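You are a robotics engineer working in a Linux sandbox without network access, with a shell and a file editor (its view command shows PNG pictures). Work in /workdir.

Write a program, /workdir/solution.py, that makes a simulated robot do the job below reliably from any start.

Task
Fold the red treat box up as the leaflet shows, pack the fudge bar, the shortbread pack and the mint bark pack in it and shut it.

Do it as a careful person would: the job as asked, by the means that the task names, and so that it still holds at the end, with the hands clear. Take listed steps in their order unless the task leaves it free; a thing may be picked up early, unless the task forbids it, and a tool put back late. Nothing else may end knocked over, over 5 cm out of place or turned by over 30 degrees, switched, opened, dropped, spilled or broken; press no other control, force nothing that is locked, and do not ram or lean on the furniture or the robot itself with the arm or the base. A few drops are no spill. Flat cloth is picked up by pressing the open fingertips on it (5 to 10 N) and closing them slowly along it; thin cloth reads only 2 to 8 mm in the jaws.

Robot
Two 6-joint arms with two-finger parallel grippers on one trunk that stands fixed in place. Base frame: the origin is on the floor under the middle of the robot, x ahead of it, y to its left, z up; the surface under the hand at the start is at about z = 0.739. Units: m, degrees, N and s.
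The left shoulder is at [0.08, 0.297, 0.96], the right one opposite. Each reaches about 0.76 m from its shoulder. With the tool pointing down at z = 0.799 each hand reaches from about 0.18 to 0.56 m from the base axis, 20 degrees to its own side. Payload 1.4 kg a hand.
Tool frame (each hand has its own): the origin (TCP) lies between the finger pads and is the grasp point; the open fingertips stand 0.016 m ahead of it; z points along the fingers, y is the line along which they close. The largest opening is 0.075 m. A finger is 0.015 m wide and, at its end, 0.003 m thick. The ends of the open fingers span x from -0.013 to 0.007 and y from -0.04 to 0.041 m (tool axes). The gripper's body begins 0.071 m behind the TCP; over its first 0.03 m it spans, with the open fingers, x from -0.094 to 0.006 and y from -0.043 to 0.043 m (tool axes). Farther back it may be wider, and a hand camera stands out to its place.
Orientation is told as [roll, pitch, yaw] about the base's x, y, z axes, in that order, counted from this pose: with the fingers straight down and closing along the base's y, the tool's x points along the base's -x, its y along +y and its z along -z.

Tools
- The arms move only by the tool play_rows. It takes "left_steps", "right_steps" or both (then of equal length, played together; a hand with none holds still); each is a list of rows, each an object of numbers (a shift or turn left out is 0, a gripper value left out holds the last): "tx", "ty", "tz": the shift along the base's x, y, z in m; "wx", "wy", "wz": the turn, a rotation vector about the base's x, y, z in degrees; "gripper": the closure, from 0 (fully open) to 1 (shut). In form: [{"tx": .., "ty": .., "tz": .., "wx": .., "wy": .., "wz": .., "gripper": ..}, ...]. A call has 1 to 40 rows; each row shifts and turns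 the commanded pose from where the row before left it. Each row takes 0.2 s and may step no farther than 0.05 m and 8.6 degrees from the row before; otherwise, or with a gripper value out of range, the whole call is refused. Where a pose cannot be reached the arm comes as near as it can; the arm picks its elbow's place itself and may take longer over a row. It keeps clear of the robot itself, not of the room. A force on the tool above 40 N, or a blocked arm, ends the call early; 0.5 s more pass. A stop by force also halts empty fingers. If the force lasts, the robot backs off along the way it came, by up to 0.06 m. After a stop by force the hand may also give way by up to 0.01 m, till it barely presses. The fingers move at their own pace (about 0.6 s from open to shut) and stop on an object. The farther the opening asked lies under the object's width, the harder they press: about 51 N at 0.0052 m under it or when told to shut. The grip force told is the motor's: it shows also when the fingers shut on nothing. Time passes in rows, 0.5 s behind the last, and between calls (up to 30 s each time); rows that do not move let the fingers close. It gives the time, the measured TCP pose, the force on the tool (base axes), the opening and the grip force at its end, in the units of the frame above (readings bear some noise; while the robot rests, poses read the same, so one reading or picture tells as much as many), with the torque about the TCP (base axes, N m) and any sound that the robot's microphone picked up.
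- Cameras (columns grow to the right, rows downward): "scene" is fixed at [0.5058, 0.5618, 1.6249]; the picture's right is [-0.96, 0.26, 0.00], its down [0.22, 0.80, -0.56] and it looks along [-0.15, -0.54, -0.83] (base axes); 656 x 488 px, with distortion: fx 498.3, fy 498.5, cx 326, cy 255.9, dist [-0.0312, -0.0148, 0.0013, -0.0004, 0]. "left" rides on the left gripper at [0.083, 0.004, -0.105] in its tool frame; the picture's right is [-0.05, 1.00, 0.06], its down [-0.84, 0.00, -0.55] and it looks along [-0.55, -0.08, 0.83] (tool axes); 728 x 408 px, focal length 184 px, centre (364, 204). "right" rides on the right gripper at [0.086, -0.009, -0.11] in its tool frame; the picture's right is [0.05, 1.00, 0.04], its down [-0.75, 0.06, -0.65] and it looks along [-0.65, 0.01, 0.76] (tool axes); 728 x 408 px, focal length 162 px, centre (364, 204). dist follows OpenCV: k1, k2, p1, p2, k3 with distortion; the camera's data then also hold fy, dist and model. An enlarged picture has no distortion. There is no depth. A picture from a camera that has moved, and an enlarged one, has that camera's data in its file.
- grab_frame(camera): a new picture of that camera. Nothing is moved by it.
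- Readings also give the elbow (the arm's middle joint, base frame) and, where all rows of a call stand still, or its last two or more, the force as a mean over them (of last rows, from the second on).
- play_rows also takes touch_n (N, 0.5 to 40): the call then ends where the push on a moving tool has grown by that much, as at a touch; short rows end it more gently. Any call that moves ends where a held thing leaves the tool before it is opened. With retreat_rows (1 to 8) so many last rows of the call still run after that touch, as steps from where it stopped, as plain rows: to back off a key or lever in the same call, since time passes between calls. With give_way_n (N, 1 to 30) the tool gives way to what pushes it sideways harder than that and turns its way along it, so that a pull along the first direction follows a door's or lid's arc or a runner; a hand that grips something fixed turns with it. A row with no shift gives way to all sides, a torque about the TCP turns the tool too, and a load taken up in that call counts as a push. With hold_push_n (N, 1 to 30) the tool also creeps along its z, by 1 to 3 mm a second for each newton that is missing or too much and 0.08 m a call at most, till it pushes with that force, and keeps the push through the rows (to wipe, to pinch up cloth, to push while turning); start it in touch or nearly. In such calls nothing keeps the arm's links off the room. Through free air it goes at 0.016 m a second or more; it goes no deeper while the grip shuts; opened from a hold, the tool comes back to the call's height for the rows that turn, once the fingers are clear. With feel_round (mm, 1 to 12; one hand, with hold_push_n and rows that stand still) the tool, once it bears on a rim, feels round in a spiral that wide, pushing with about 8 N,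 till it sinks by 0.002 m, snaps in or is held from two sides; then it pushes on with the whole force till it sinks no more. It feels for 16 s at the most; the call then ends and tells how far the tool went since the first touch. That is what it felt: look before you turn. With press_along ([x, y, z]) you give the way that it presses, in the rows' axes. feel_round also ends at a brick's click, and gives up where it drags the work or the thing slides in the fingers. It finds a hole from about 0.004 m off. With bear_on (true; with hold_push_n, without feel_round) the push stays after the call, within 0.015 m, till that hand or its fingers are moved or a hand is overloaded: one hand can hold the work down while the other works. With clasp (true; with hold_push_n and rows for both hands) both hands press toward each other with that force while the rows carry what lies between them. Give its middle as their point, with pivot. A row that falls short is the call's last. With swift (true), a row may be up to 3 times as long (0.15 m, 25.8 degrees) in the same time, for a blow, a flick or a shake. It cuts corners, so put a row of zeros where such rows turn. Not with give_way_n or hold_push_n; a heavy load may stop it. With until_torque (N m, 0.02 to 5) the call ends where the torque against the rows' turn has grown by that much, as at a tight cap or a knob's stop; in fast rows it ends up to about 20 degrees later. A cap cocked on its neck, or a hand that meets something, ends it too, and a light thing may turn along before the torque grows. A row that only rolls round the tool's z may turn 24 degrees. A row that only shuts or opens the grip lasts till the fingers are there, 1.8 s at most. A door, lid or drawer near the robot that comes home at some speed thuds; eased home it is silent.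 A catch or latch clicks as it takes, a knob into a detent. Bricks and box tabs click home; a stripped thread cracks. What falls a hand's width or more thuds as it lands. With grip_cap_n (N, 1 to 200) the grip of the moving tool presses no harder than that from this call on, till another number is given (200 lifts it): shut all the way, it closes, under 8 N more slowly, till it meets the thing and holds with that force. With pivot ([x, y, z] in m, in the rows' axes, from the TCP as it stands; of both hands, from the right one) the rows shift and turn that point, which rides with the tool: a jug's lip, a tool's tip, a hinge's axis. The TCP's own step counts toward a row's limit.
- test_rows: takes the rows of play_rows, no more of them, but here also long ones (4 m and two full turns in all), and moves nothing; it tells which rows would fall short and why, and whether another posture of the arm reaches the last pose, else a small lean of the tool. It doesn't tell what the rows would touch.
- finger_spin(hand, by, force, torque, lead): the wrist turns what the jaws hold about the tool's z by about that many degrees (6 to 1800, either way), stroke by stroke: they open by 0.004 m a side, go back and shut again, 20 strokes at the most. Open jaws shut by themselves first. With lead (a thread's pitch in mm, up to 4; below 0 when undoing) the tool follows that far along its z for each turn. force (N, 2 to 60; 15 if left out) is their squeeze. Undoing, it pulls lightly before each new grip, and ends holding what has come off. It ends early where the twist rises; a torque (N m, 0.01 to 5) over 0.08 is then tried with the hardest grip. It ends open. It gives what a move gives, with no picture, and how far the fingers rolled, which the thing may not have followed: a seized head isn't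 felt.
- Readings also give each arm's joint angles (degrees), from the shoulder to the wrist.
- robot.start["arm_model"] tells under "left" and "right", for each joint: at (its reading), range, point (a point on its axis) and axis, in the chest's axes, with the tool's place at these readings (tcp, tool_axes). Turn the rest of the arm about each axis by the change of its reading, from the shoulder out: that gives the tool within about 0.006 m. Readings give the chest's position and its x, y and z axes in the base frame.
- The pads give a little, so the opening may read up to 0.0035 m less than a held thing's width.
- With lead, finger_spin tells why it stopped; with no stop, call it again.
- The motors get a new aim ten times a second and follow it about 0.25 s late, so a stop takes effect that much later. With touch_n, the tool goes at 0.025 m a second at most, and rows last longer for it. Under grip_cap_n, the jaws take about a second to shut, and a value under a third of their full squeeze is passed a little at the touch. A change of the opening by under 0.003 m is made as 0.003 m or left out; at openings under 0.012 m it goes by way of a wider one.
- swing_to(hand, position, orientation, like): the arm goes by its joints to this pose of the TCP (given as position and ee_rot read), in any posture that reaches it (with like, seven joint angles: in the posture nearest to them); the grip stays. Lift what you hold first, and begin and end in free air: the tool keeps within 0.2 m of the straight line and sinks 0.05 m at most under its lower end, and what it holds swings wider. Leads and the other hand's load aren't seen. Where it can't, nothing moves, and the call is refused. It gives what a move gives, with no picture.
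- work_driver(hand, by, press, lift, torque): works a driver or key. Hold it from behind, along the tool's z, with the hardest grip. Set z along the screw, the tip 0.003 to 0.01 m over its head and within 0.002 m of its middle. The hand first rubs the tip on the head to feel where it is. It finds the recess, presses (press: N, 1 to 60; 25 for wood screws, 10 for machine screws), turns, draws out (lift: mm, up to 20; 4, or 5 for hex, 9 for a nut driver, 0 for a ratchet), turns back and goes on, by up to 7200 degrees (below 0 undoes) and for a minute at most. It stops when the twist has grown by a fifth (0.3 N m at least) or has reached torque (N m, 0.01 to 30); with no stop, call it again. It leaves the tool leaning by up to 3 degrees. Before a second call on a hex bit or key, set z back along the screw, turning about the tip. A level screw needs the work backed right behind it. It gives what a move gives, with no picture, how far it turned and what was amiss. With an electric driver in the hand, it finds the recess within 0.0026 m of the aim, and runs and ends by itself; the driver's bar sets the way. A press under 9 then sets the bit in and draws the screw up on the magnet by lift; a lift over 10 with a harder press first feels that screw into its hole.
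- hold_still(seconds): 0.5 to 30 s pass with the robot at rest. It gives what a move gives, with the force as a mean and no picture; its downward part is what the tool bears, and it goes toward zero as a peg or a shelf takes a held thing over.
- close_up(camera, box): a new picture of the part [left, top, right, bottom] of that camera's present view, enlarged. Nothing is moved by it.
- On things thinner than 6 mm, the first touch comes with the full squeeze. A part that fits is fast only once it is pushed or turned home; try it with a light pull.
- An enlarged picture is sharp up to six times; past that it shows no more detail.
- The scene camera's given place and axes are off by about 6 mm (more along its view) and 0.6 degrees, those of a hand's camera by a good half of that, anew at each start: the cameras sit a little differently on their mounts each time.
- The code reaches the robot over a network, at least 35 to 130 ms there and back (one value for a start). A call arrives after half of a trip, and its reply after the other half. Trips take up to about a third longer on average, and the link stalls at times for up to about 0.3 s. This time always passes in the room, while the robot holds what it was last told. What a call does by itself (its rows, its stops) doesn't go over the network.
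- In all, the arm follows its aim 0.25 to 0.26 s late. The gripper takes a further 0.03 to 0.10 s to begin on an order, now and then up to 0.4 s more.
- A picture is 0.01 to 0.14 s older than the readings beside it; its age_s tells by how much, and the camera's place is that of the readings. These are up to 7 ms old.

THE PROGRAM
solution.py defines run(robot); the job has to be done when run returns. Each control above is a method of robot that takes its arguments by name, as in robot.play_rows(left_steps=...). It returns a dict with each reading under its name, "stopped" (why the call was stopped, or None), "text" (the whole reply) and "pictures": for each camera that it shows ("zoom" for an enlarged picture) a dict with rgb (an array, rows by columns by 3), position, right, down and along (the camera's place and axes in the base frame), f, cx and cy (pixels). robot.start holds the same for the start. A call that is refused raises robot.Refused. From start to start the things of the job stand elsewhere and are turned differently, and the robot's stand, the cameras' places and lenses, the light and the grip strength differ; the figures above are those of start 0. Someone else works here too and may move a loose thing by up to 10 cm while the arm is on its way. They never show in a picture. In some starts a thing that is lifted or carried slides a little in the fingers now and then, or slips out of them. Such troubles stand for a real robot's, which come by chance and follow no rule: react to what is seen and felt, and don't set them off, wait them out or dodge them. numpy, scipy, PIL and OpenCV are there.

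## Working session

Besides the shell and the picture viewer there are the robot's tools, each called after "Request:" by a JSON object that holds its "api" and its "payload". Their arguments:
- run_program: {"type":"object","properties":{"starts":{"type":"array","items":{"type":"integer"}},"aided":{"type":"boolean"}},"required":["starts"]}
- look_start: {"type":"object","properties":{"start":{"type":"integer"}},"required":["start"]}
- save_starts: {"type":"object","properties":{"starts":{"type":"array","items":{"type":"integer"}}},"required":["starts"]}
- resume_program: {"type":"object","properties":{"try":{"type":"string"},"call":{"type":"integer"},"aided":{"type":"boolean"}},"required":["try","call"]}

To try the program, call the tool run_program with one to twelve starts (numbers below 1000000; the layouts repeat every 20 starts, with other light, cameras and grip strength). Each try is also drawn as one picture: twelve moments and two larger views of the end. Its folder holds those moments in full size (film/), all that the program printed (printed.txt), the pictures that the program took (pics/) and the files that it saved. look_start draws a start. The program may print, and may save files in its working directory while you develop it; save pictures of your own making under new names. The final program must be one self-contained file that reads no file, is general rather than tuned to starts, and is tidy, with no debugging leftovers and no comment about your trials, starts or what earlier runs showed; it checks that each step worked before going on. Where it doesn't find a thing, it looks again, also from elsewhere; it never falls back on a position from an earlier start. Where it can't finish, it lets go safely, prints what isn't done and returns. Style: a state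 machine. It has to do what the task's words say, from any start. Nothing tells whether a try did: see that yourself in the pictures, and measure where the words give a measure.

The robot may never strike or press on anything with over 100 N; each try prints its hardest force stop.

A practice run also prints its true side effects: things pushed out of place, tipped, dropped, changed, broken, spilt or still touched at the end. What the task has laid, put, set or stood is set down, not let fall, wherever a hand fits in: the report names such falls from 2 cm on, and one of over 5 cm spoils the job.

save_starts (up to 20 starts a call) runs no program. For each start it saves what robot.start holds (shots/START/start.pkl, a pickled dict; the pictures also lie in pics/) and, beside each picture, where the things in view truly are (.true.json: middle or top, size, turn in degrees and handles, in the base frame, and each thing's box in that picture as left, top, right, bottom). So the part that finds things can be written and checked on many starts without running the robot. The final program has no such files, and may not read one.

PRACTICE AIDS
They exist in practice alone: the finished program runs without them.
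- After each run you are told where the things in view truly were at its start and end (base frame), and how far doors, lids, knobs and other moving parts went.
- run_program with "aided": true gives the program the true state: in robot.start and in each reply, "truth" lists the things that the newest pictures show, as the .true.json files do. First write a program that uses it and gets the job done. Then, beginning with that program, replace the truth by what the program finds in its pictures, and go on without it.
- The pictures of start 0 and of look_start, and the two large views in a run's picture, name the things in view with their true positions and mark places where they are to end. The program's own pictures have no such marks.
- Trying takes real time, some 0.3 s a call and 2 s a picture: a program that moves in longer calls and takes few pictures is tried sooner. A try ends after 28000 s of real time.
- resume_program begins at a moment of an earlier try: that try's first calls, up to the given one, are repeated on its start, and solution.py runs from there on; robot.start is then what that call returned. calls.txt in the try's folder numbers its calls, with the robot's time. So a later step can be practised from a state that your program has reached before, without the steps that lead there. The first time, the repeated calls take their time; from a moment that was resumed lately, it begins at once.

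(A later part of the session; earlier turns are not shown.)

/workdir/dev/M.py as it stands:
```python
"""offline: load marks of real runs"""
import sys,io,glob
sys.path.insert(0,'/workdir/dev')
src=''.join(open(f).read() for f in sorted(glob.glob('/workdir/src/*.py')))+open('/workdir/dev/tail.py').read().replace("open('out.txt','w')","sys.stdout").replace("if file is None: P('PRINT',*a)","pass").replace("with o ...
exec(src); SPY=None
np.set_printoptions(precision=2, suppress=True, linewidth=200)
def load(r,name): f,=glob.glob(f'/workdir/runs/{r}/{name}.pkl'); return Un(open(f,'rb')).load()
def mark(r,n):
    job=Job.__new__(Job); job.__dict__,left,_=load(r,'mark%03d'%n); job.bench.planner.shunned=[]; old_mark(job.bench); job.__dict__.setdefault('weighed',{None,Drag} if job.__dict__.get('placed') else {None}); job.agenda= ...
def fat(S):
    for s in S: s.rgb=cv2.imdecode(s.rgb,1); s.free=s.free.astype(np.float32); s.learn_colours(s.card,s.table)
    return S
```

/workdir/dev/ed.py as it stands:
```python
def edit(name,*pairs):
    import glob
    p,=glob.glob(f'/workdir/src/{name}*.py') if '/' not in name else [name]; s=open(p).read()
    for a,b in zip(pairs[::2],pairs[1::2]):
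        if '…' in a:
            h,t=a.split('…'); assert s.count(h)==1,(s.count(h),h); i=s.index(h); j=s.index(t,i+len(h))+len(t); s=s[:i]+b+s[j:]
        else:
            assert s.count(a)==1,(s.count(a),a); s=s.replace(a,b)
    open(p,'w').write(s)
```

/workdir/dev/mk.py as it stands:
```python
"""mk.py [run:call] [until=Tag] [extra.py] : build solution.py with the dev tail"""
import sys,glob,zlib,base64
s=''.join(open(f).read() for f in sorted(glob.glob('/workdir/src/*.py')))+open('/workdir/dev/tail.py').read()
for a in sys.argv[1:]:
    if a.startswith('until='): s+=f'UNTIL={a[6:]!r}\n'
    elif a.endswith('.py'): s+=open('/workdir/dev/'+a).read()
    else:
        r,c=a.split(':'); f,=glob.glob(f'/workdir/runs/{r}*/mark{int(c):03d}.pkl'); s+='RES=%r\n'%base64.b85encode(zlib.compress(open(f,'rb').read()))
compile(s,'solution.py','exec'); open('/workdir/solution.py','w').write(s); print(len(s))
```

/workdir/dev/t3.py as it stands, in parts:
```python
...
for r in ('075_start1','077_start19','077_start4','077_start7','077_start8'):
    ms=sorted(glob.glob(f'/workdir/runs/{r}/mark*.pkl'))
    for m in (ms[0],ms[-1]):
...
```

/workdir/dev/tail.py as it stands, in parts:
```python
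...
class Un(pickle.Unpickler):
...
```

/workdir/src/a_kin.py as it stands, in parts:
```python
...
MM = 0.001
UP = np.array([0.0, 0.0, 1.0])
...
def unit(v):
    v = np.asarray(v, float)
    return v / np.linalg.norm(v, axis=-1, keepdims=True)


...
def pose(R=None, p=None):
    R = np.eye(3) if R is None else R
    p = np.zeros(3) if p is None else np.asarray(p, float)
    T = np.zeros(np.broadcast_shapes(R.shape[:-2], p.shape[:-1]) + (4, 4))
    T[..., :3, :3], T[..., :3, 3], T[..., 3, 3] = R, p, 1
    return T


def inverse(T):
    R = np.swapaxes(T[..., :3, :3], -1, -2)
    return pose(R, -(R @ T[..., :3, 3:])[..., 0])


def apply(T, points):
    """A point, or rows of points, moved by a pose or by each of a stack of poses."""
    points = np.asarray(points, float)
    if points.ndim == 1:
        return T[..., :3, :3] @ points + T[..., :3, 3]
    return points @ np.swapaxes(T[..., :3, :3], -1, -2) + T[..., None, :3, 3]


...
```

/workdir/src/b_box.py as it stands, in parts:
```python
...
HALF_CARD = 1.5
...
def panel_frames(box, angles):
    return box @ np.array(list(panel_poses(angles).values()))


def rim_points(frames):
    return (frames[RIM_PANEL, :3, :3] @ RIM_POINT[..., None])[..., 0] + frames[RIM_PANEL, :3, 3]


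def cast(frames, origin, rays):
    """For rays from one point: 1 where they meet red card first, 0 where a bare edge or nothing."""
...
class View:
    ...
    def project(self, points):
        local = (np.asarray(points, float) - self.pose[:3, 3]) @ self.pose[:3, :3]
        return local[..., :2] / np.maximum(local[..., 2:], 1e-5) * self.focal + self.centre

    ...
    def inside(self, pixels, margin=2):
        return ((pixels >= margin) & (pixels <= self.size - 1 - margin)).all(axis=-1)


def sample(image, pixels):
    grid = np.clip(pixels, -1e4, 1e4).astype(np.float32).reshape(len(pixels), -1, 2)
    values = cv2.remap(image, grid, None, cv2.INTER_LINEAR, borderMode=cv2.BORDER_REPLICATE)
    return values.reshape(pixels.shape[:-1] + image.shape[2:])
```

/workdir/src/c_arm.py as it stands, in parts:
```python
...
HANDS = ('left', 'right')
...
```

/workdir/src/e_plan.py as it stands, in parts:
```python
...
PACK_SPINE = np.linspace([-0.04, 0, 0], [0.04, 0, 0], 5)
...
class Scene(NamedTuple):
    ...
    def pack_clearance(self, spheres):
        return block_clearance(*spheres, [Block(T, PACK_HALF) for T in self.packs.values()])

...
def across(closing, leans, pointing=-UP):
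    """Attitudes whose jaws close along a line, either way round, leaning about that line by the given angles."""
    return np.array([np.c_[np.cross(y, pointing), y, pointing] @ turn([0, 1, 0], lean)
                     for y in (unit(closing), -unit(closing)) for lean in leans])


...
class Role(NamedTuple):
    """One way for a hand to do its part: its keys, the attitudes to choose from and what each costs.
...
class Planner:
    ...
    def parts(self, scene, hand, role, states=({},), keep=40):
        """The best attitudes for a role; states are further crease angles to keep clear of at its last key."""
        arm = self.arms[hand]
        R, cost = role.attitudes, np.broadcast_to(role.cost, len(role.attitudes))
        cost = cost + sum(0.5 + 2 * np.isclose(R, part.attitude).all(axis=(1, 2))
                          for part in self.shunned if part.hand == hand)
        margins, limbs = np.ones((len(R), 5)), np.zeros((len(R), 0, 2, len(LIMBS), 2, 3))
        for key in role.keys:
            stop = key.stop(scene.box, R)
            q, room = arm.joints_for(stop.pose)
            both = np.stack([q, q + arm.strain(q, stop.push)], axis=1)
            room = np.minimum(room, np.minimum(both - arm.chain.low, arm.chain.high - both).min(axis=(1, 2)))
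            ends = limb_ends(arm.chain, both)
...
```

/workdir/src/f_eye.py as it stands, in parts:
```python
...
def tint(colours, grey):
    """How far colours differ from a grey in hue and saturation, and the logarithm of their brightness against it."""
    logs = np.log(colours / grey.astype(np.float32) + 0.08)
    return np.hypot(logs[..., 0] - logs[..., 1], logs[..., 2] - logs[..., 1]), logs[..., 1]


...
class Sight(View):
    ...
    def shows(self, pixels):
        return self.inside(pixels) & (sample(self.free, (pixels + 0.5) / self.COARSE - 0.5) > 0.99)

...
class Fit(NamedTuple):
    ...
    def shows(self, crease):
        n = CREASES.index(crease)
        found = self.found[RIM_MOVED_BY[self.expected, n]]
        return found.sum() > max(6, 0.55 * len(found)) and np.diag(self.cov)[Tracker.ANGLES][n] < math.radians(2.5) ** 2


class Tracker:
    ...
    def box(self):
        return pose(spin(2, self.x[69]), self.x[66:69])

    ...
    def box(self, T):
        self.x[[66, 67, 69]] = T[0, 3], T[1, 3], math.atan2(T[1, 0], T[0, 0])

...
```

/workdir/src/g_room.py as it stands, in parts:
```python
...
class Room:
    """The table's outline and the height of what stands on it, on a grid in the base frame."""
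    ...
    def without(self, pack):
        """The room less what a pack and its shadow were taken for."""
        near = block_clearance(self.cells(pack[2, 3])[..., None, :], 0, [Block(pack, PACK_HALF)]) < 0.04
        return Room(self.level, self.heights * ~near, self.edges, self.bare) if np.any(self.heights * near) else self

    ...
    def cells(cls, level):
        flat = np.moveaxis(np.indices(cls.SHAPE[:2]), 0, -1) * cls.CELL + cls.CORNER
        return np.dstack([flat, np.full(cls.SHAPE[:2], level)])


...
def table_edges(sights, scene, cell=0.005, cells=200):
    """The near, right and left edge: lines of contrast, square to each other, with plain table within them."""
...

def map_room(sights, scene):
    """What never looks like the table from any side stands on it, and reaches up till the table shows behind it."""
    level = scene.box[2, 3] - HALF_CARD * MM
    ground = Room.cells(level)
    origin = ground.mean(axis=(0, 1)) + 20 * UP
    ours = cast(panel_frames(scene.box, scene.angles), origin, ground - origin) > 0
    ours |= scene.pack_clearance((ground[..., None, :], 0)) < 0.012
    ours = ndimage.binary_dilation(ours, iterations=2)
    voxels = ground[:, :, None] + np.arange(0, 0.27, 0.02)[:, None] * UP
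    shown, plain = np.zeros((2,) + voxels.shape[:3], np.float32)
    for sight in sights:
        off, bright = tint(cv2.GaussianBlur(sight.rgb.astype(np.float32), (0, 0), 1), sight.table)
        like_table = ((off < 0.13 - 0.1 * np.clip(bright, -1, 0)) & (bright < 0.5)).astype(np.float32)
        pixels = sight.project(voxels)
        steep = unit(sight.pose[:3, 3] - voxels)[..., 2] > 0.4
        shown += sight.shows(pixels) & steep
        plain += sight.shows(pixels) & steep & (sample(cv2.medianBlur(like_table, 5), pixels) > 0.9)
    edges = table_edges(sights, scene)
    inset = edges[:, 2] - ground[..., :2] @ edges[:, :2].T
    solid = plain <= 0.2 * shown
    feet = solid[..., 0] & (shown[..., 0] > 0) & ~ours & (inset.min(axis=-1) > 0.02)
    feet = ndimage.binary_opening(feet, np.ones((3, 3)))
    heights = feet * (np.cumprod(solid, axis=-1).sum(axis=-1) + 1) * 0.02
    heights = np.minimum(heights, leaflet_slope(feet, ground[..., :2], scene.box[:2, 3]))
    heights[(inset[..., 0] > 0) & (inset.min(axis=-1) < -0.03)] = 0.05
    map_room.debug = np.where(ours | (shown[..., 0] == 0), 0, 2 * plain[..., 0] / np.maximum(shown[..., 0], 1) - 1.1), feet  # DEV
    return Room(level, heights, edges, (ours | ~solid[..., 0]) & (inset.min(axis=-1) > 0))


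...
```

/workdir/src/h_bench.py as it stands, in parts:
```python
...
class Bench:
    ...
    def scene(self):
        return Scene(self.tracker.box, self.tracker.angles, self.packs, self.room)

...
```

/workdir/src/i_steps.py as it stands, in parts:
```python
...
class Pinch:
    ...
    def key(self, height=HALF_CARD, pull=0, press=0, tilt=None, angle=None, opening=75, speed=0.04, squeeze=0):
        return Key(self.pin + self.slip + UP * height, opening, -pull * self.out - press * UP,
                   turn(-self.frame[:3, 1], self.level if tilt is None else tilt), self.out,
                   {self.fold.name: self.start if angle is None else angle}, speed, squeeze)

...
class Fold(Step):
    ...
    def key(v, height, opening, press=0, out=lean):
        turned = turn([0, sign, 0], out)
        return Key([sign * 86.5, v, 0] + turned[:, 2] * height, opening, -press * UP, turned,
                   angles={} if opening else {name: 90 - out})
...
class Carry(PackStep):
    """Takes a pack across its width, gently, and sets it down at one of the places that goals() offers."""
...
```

View /workdir/dev/b.png

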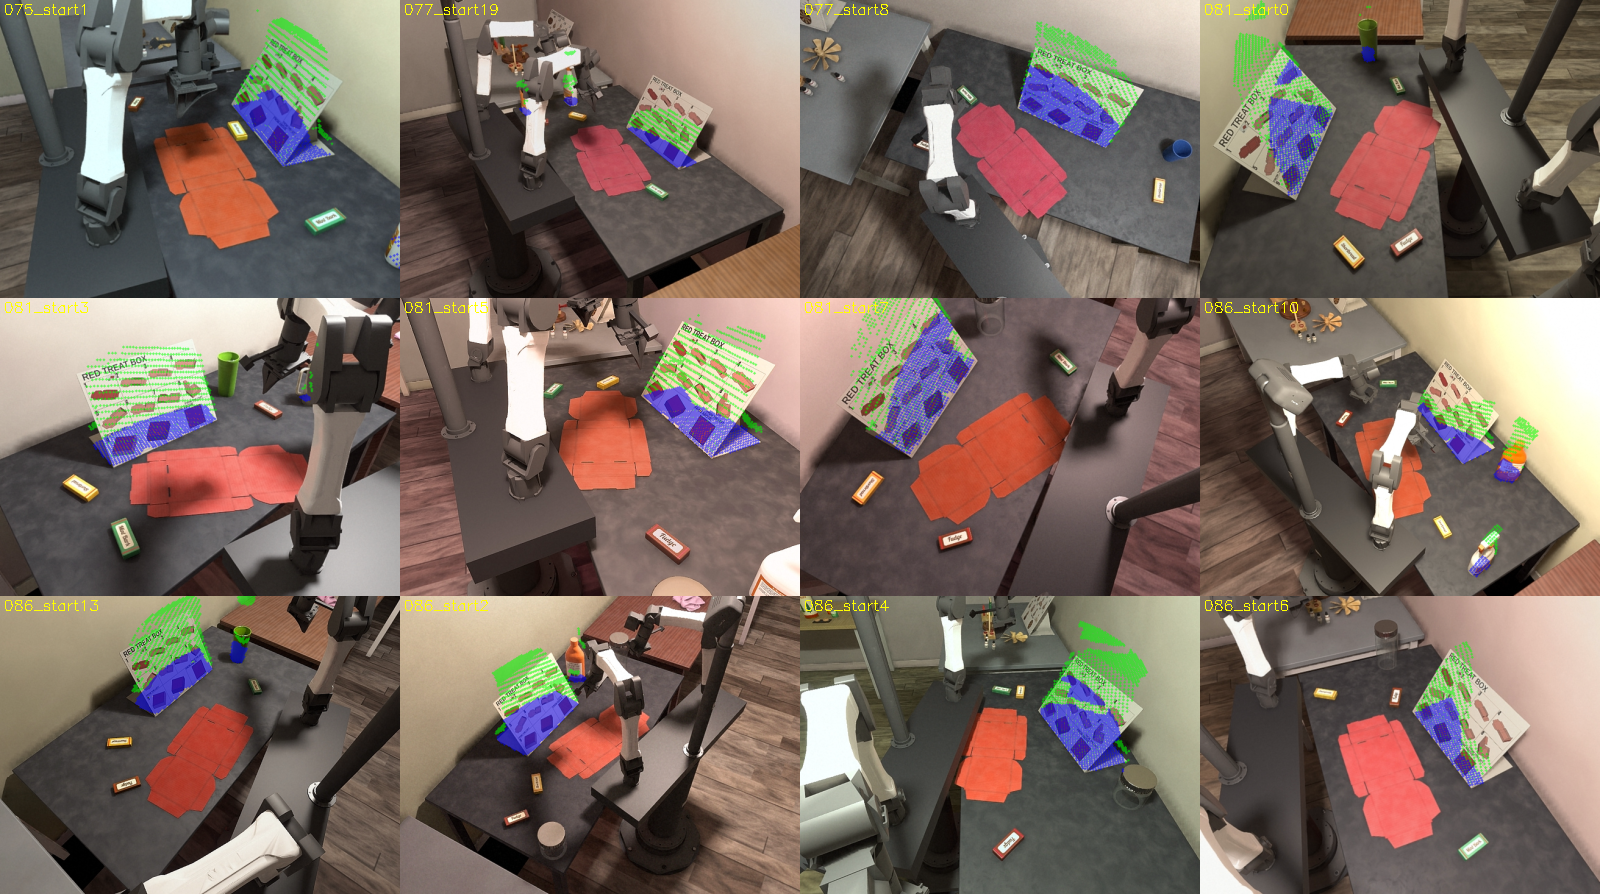

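View /workdir/dev/a.png

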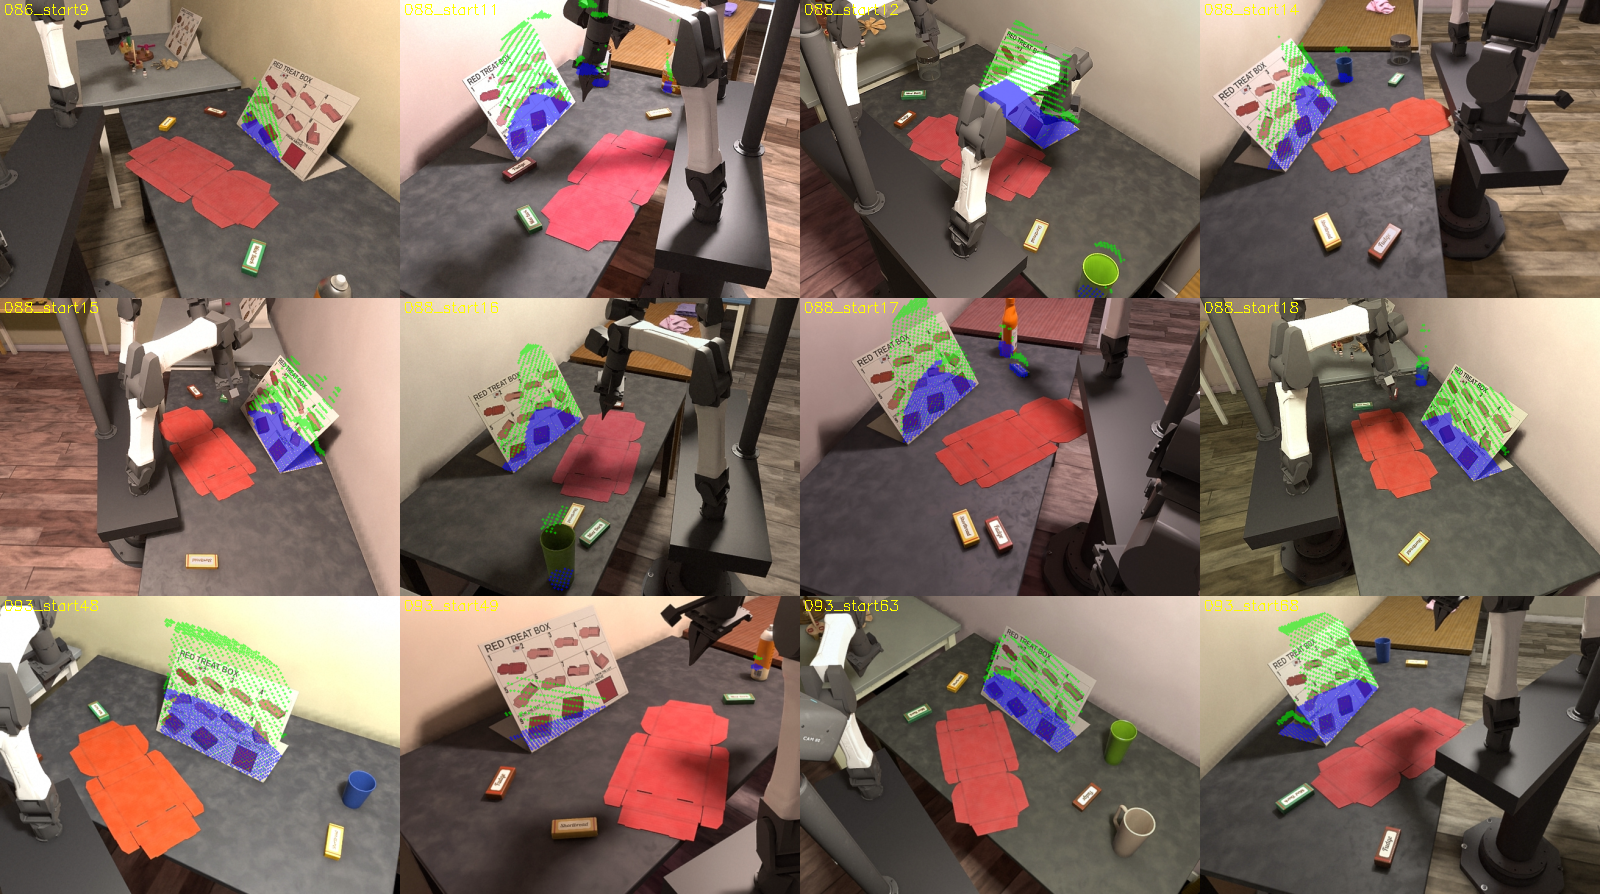

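```bash
cd /workdir && grep -n "def tint" -A8 src/f_eye.py; grep -n "def shows" -A5 src/f_eye.py | head -20; cat > dev/v7.py <<'E'
"""floating obstacles: try out"""
from M import *
import sys
def carve(sights,scene):
    level = scene.box[2, 3] - HALF_CARD * MM
    ground = Room.cells(level)
    room=map_room(sights,scene)
    voxels = ground[:, :, None] + np.arange(0, 0.27, 0.02)[:, None] * UP
    origin = ground.mean(axis=(0, 1)) + 20 * UP
    ours = cast(panel_frames(scene.box, scene.angles), origin, ground - origin) > 0
    ours |= scene.pack_clearance((ground[..., None, :], 0)) < 0.012
    ours = ndimage.binary_dilation(ours, iterations=2)
    clear=ndimage.binary_erosion(room.bare&~ours,iterations=1).astype(np.float32)
    shown, plain, hides = np.zeros((3,) + voxels.shape[:3], np.float32); ways=np.zeros(voxels.shape)
    for sight in sights:
        off, bright = tint(cv2.GaussianBlur(sight.rgb.astype(np.float32), (0, 0), 1), sight.table)
        like_table = ((off < 0.13 - 0.1 * np.clip(bright, -1, 0)) & (bright < 0.5)).astype(np.float32)
        like_table=cv2.morphologyEx(cv2.medianBlur(like_table, 5),cv2.MORPH_OPEN,np.ones((13,13)))
        pixels = sight.project(voxels)
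        rays=unit(sight.pose[:3, 3] - voxels)
        seen=sight.shows(pixels) & (rays[...,2]>0.4)
        like=sample(like_table, pixels)
        behind=voxels-rays*((voxels[...,2]-level)/np.maximum(rays[...,2],0.1))[...,None]
        h=seen&(like<0.1)&(sample(clear.T,(behind[...,:2]-Room.CORNER)/Room.CELL)>0.9)
        shown+=seen; plain+=seen&(like>0.9); hides+=h; ways+=h[...,None]*rays
    spread=hides-np.linalg.norm(ways,axis=-1)
    solid=(plain<=0.2*shown)&(spread>0.1)
    return room,solid,voxels
ims=[]
for r in sys.argv[1:]:
    S,sc,tb,tp=load(r,'survey'); S=fat(S); room,solid,V=carve(S,sc)
    s=max([s for s in S if s.camera=='scene'],key=lambda s:s.free.mean()); pic=s.rgb[...,::-1].copy(); over=pic.copy()
    new=solid&(V[...,2]-room.level>room.heights[...,None])
    for p in s.project(V[new]):
        if s.inside(p): cv2.circle(over,tuple(int(x) for x in p),2,(0,255,0),-1)
    t=cv2.resize(cv2.addWeighted(pic,.45,over,.55,0),(285,210),interpolation=cv2.INTER_AREA); cv2.putText(t,r,(3,14),0,.5,(0,255,255))
    top=np.dstack([np.clip(room.heights*1200,0,255),(new*(V[...,2]-room.level)).max(-1).clip(0,.2)*1200,room.bare*70]).astype(np.uint8)
    for p in np.r_[rim_points(panel_frames(sc.box,sc.angles)),*[apply(T,PACK_SPINE) for T in sc.packs.values()]]:
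        i,j=((p[:2]-Room.CORNER)/Room.CELL).round().astype(int); top[i,j]=255
    ims.append(np.hstack([t,top.transpose(1,0,2)[::-1]]))
ims+=[0*ims[0]]*(-len(ims)%4)
cv2.imwrite('/workdir/dev/a.png',np.vstack([np.hstack(ims[i:i+4]) for i in range(0,len(ims),4)]))
E
dev/py dev/v7.py 075_start1 077_start19 077_start8 081_start0 081_start3 081_start5 081_start7 086_start10 086_start13 086_start2 086_start4 086_start6 086_start9 088_start1{1,2,4,5,6,7,8} 093_start{48,49,63,68}
```

```text
41:def tint(colours, grey):
42-    """How far colours differ from a grey in hue and saturation, and the logarithm of their brightness against it."""
43-    logs = np.log(colours / grey.astype(np.float32) + 0.08)
44-    return np.hypot(logs[..., 0] - logs[..., 1], logs[..., 2] - logs[..., 1]), logs[..., 1]
45-
46-
47-def commonest(colours):
48-    colour = np.median(colours, axis=0) + 1
49-    for share in (70, 50):
80:    def shows(self, pixels):
81-        return self.inside(pixels) & (sample(self.free, (pixels + 0.5) / self.COARSE - 0.5) > 0.99)
82-
83-    def evidence(self, pixels):
84-        """From -1 for no card to 1 for card; 0 where the picture does not tell."""
85-        return np.clip(sample(self.cover, pixels) * 4 - 2, -1, 1) * self.shows(pixels)
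--
108:    def shows(self, crease):
109-        n = CREASES.index(crease)
110-        found = self.found[RIM_MOVED_BY[self.expected, n]]
111-        return found.sum() > max(6, 0.55 * len(found)) and np.diag(self.cov)[Tracker.ANGLES][n] < math.radians(2.5) ** 2
112-
113-
```

View /workdir/dev/a.png

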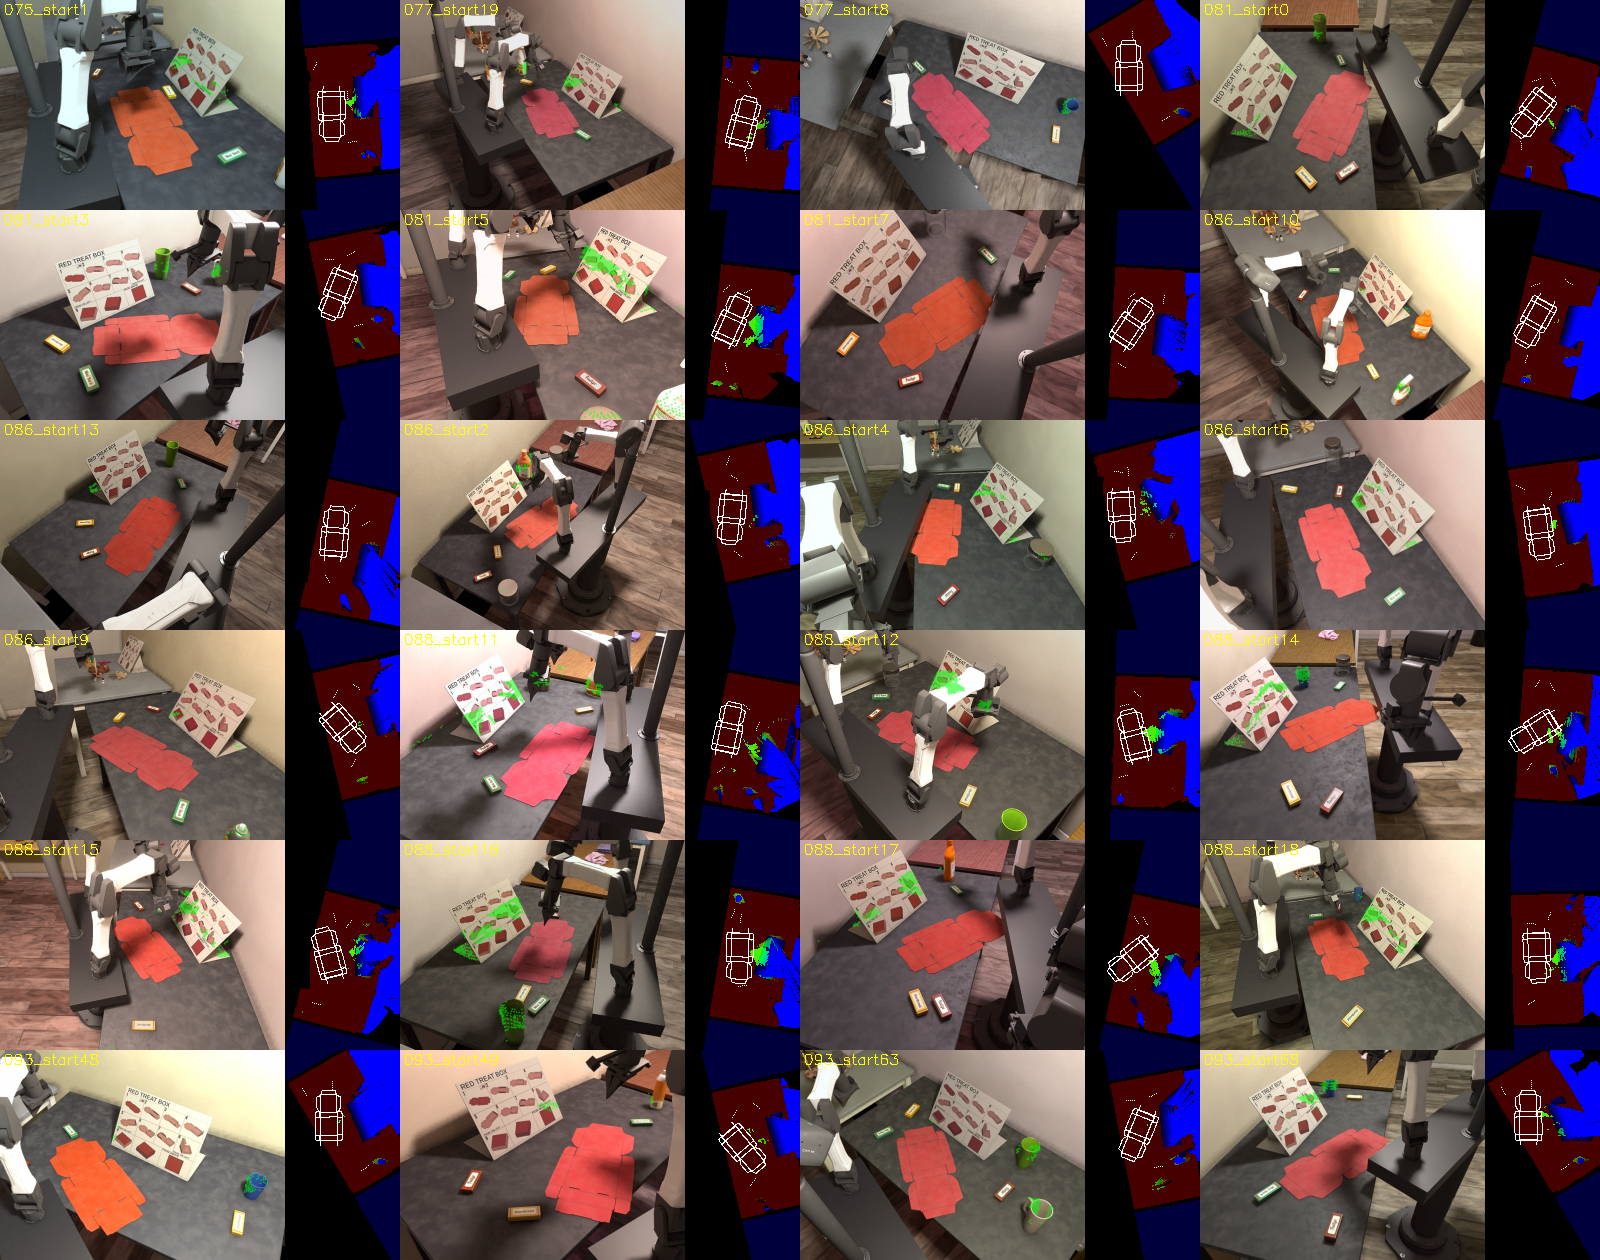

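```bash
cd /workdir && cat > dev/v7.py <<'E'
"""footprints: try out"""
from M import *
import sys
def feet(sights,scene):
    level = scene.box[2, 3] - HALF_CARD * MM
    ground = Room.cells(level)
    shown, plain,p2,p3 = np.zeros((4,) + ground.shape[:2], np.float32)
    for sight in sights:
        off, bright = tint(cv2.GaussianBlur(sight.rgb.astype(np.float32), (0, 0), 1), sight.table)
        like = cv2.medianBlur(((off < 0.13 - 0.1 * np.clip(bright, -1, 0)) & (bright < 0.5)).astype(np.float32),5)
        l2=cv2.morphologyEx(like,cv2.MORPH_OPEN,np.ones((13,13)))
        slope=np.hypot(*np.gradient(bright))
        l3=cv2.morphologyEx(cv2.medianBlur(like*(slope<0.05),3),cv2.MORPH_OPEN,np.ones((13,13)))
        pixels = sight.project(ground)
        seen=sight.shows(pixels) & (unit(sight.pose[:3, 3] - ground)[...,2]>0.4)
        shown+=seen
        for P_,l in ((plain,like),(p2,l2),(p3,l3)): P_+=seen&(sample(l,pixels)>0.9)
    return [p/np.maximum(shown,1) for p in (plain,p2,p3)]
ims=[]
for r in sys.argv[1:]:
    S,sc,tb,tp=load(r,'survey'); S=fat(S); F=feet(S,sc); e=table_edges(S,sc); inn=(e[:,2]-Room.cells(0)[...,:2]@e[:,:2].T).min(-1)>0
    row=[]
    for f in F:
        top=np.dstack([f*200]*3).astype(np.uint8); top[f<=0.2]=(0,0,160); top[ndimage.binary_opening(f<=0.2,np.ones((3,3)))]=(0,0,255); top[~inn]=(60,0,0)
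        for p in np.r_[rim_points(panel_frames(sc.box,sc.angles)),*[apply(T,PACK_SPINE) for T in sc.packs.values()]]:
            i,j=((p[:2]-Room.CORNER)/Room.CELL).round().astype(int); top[i,j]=(0,255,0)
        row.append(top.transpose(1,0,2)[::-1][25:195,25:])
    t=cv2.resize(np.hstack(row),None,fx=1.5,fy=1.5,interpolation=0); cv2.putText(t,r,(3,14),0,.5,(0,255,255)); ims.append(t)
ims+=[0*ims[0]]*(-len(ims)%4)
cv2.imwrite('/workdir/dev/a.png',np.vstack([np.hstack(ims[i:i+4]) for i in range(0,len(ims),4)]))
E
dev/py dev/v7.py 081_start3 081_start5 081_start7 086_start2 086_start4 086_start6 086_start9 088_start1{2,4,7} 093_start{49,63}
```

```text
(no output)
```

View /workdir/dev/a.png

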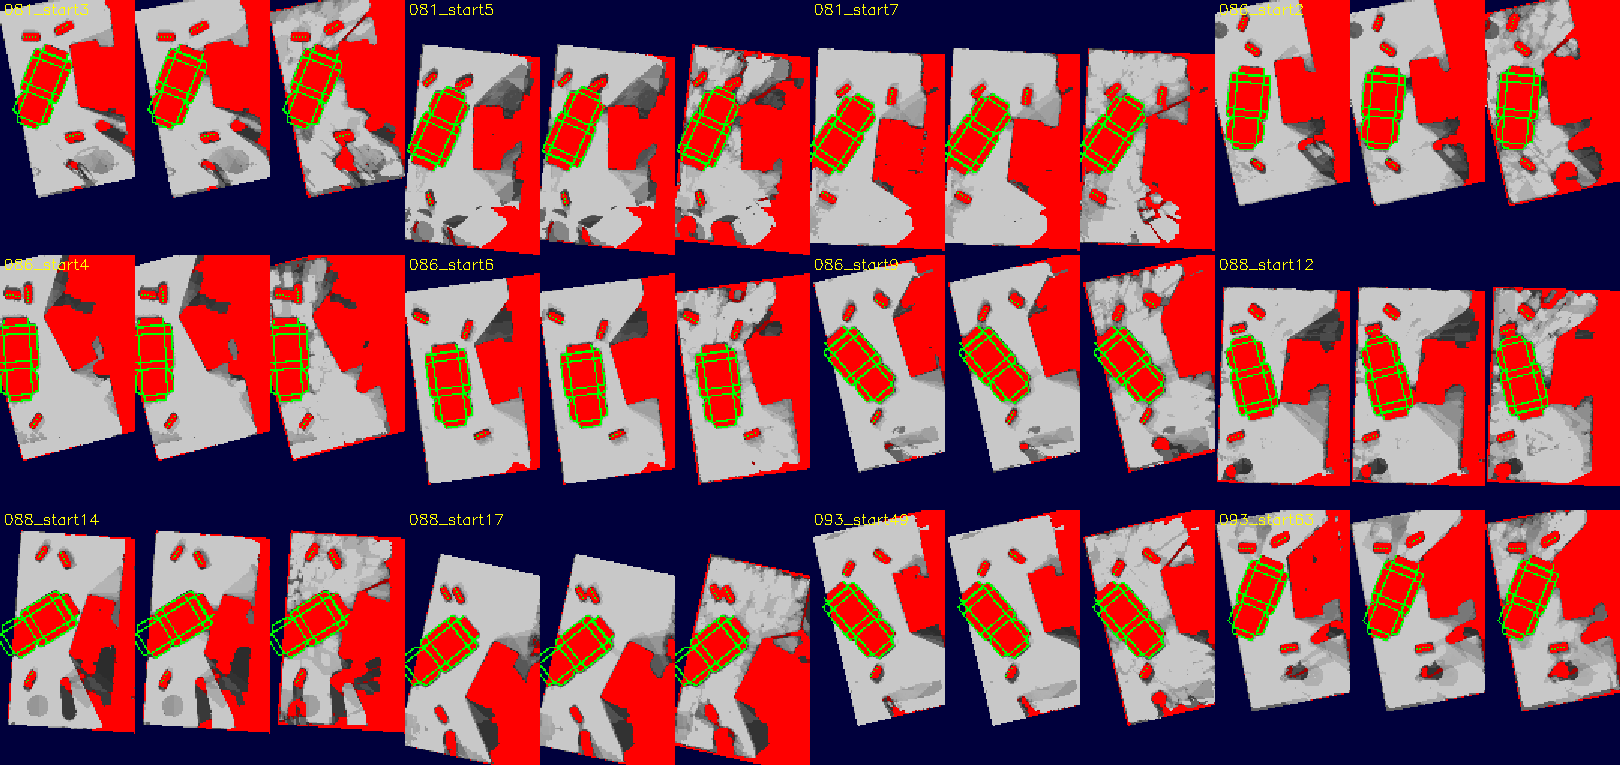

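```bash
cd /workdir && cp -r src dev/src_094 && cat > /tmp/e.py <<'E'
from ed import edit
edit('g', '''def map_room(sights, scene):
''', '''def table_masks(sight):
    """Where a picture has the table's colour, and where it is also free of edges for some way round."""
    off, bright = tint(cv2.GaussianBlur(sight.rgb.astype(np.float32), (0, 0), 1), sight.table)
    grey = (off < 0.13 - 0.1 * np.clip(bright, -1, 0)) & (bright < 0.5)
    slope = np.hypot(*np.gradient(bright))
    smooth = grey & (slope < max(0.05, 3 * np.median(np.r_[slope[grey], 0])))
    return np.dstack([cv2.medianBlur(np.float32(grey), 5),
                      cv2.morphologyEx(cv2.medianBlur(np.float32(smooth), 3), cv2.MORPH_OPEN, np.ones((13, 13)))])


def map_room(sights, scene):
''',
'''    shown, plain = np.zeros((2,) + voxels.shape[:3], np.float32)
    for sight in sights:
…    edges = table_edges(sights, scene)
''', '''    shown, plain = np.zeros(voxels.shape[:3]), np.zeros(voxels.shape[:3] + (2,))
    for sight in sights:
        pixels = sight.project(voxels)
        seen = sight.shows(pixels) & (unit(sight.pose[:3, 3] - voxels)[..., 2] > 0.4)
        shown += seen
        plain += seen[..., None] & (sample(table_masks(sight), pixels) > 0.9)
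    coloured, marked = np.moveaxis(plain, -1, 0) <= 0.2 * shown
    known = ours | ndimage.binary_opening(coloured[..., 0], np.ones((11, 11)))
    solid = coloured | marked & (ndimage.distance_transform_edt(~known) > 3)[..., None]
    edges = table_edges(sights, scene)
''',
'''    solid = plain <= 0.2 * shown
''','')
edit('e','np.isclose(R, part.attitude)','np.isclose(R, part.attitude, atol=0.07)')
E
dev/py /tmp/e.py; cat > dev/v7.py <<'E'
"""old room (as saved) against the new one"""
from M import *
import sys
ims=[]
for r in sys.argv[1:]:
    S,sc,tb,tp=load(r,'survey'); S=fat(S); t=time.process_time(); room=map_room(S,sc); t=time.process_time()-t
    m=sorted(glob.glob(f'/workdir/runs/{r}/mark*'))[0]; b=Un(open(m,'rb')).load()[0]['bench']; b.planner.shunned=[]; b.planner.why=[]
    o=[]
    for name,T in sc.packs.items():
        st=Carry(b,'',name); T=inverse(sc.box)@T; at=T[:3,3]/MM; leans=np.array([0, 10, -10, 20, -20, 30, -30, -40, -44, -48])
        pick=Role([st.key(at,75,72),st.key(at,10,64)],across(T[:3,1],leans),np.tile(np.abs(leans)/20,2))
        for R in (sc.room,room):
            p=[x.merit for h in HANDS for x in b.planner.parts(sc._replace(room=R).without(name),h,pick)]; o.append('%d:%.0f'%(len(p),max(p+[-99])))
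        o.append('|')
    sys.stdout.write(r+' %.1fs '%t+' '.join(o)+'\n')
    top=np.dstack([np.clip(sc.room.heights*1200,0,255)]*2+[np.clip(room.heights*1200,0,255)]).astype(np.uint8)
    for p in np.r_[rim_points(panel_frames(sc.box,sc.angles)),*[apply(T,PACK_SPINE) for T in sc.packs.values()]]:
        i,j=((p[:2]-Room.CORNER)/Room.CELL).round().astype(int); top[i,j]=(0,255,0)
    t=cv2.resize(top.transpose(1,0,2)[::-1][25:195,20:],None,fx=1.5,fy=1.5,interpolation=0); cv2.putText(t,r,(3,14),0,.5,(0,255,255)); ims.append(t)
ims+=[0*ims[0]]*(-len(ims)%10)
cv2.imwrite('/workdir/dev/a.png',np.vstack([np.hstack(ims[i:i+10]) for i in range(0,len(ims),10)]))
E
dev/py dev/v7.py 077_start19 077_start8 081_start0 081_start3 081_start5 081_start7 086_start10 086_start13 086_start2 086_start4 086_start6 086_start9 088_start1{1,2,4,5,6,7,8} 093_start{48,49,63,68}
```

```text
Traceback (most recent call last):
  File "/workdir/dev/v7.py", line 6, in <module>
    S,sc,tb,tp=load(r,'survey'); S=fat(S); t=time.process_time(); room=map_room(S,sc); t=time.process_time()-t
                                                                       ~~~~~~~~^^^^^^
  File "<string>", line 1310, in map_room
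ValueError: operands could not be broadcast together with shapes (115,210,14) (115,210) 
```

View /workdir/dev/a.png

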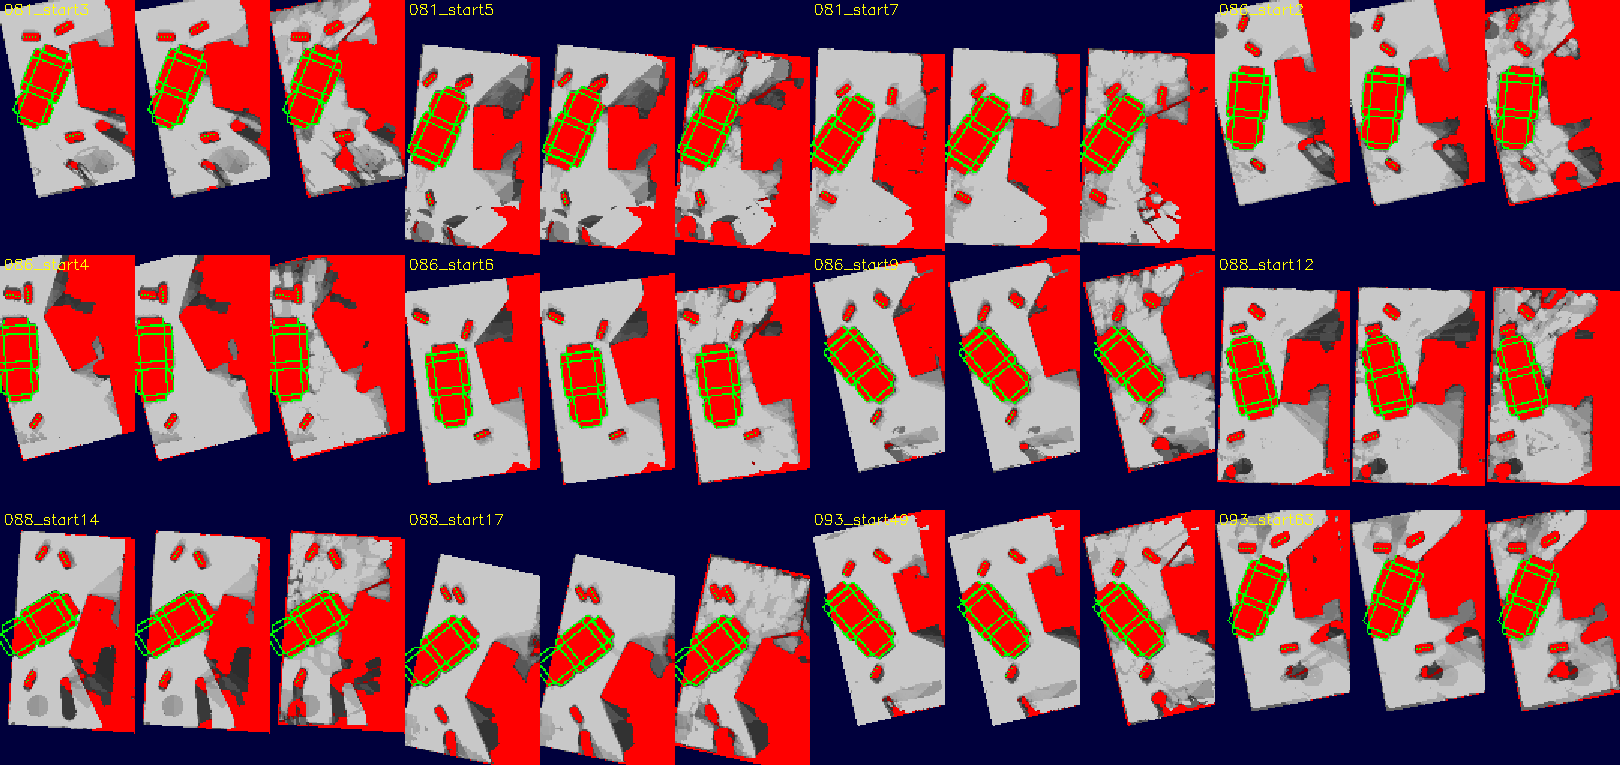

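```bash
cd /workdir && sed -i '/map_room.debug/d' src/g_room.py && dev/py dev/v7.py 077_start19 077_start8 081_start0 081_start3 081_start5 081_start7 086_start10 086_start13 086_start2 086_start4 086_start6 086_start9 088_start1{1,2,4,5,6,7,8} 093_start{48,49,63,68}
```

```text
077_start19 1.8s 10:-0 10:-0 | 8:-0 5:-0 | 8:-0 10:-0 |
077_start8 1.5s 5:-1 5:-1 | 1:-5 1:-5 | 9:-0 9:-0 |
081_start0 1.7s 15:-0 15:-0 | 9:-1 9:-1 | 6:-0 9:-0 |
081_start3 1.6s 9:-0 9:-0 | 3:-2 3:-2 | 3:-2 3:-2 |
081_start5 1.7s 12:-0 12:-0 | 7:-0 7:-0 | 10:-0 8:-0 |
081_start7 1.6s 3:-0 3:-0 | 0:-99 0:-99 | 15:-0 15:-0 |
086_start10 1.5s 0:-99 0:-99 | 16:-0 15:-0 | 8:-0 8:-0 |
086_start13 1.6s 8:-0 8:-0 | 0:-99 0:-99 | 8:-1 8:-1 |
086_start2 1.7s 11:-0 11:-0 | 15:-0 15:-0 | 7:-0 7:-0 |
086_start4 1.5s 15:-0 15:-0 | 9:-2 9:-2 | 12:-0 12:-0 |
086_start6 1.7s 4:-2 4:-2 | 4:-0 9:-0 | 13:-0 13:-0 |
086_start9 1.9s 6:-1 6:-1 | 9:-0 9:-0 | 1:-12 1:-12 |
088_start11 1.8s 8:-0 8:-0 | 3:-1 3:-1 | 0:-99 0:-99 |
088_start12 1.5s 14:-0 14:-1 | 4:-0 4:-0 | 5:-0 5:-0 |
088_start14 1.5s 14:-0 13:-0 | 0:-99 0:-99 | 8:-0 8:-0 |
088_start15 1.5s 12:-0 12:-1 | 10:-0 10:-0 | 17:-0 17:-0 |
088_start16 1.6s 10:-0 10:-0 | 18:-0 18:-0 | 8:-0 8:-0 |
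088_start17 1.6s 12:-0 12:-0 | 13:-0 13:-0 |
088_start18 1.6s 10:-0 10:-0 | 15:-0 15:-0 | 13:-0 13:-0 |
093_start48 1.4s 5:-1 5:-1 | 1:-3 1:-3 | 9:-0 9:-0 |
093_start49 1.7s 6:-1 6:-1 | 9:-0 9:-0 | 0:-99 0:-99 |
093_start63 1.6s 9:-0 9:-0 | 3:-2 3:-2 | 3:-2 3:-2 |
093_start68 1.7s 5:-1 5:-1 | 1:-3 1:-3 | 9:-0 9:-0 |
```

View /workdir/dev/a.png

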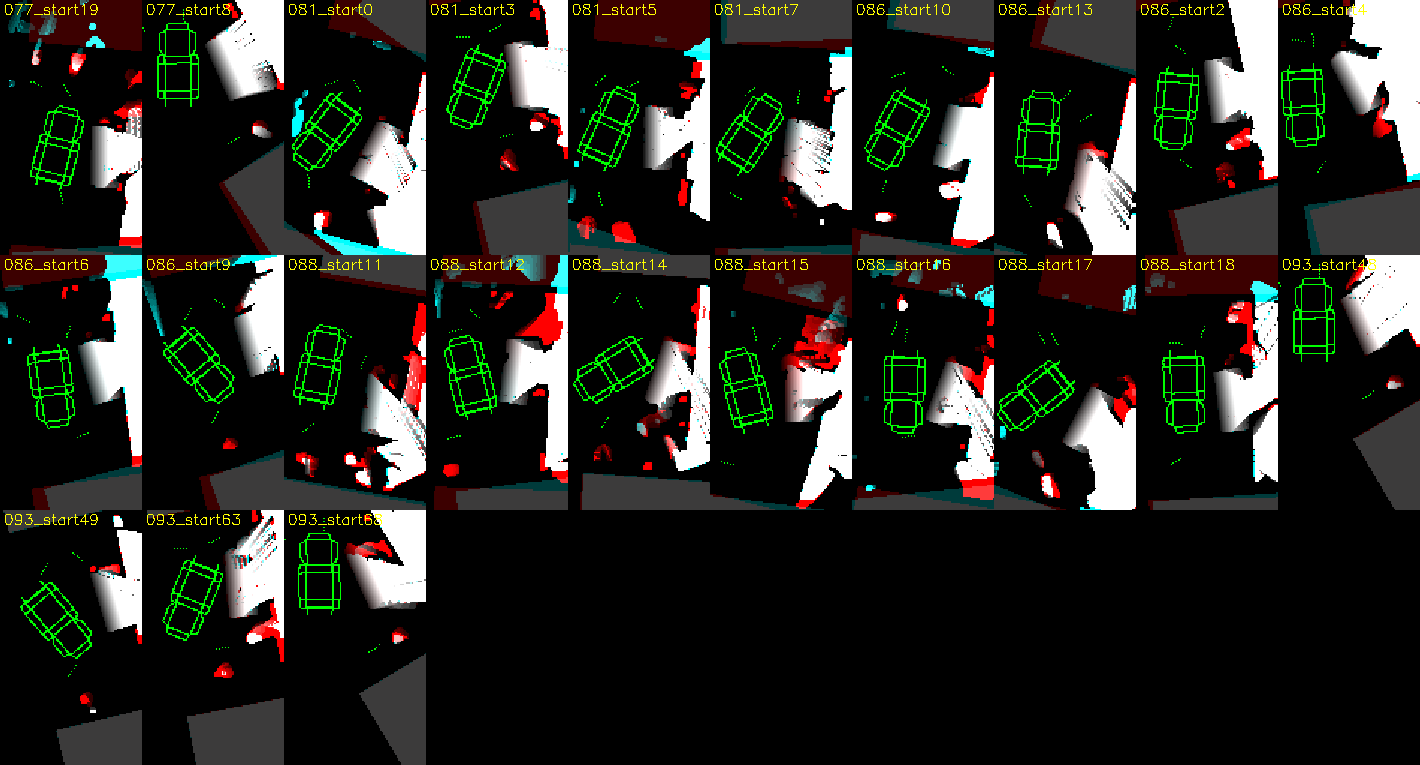

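```bash
cd /workdir && python3 dev/final.py && cp solution.py dev/sol_095_final.py && python3 dev/mk.py; df -h /workdir | tail -1; du -sh runs
```

```text
unused ['_', 'score']
undefined {'u', 'crease'}
128471 2642 long 0
135887
/dev/vda        252G  7.1G   75G   9% /
5.1G	runs
```

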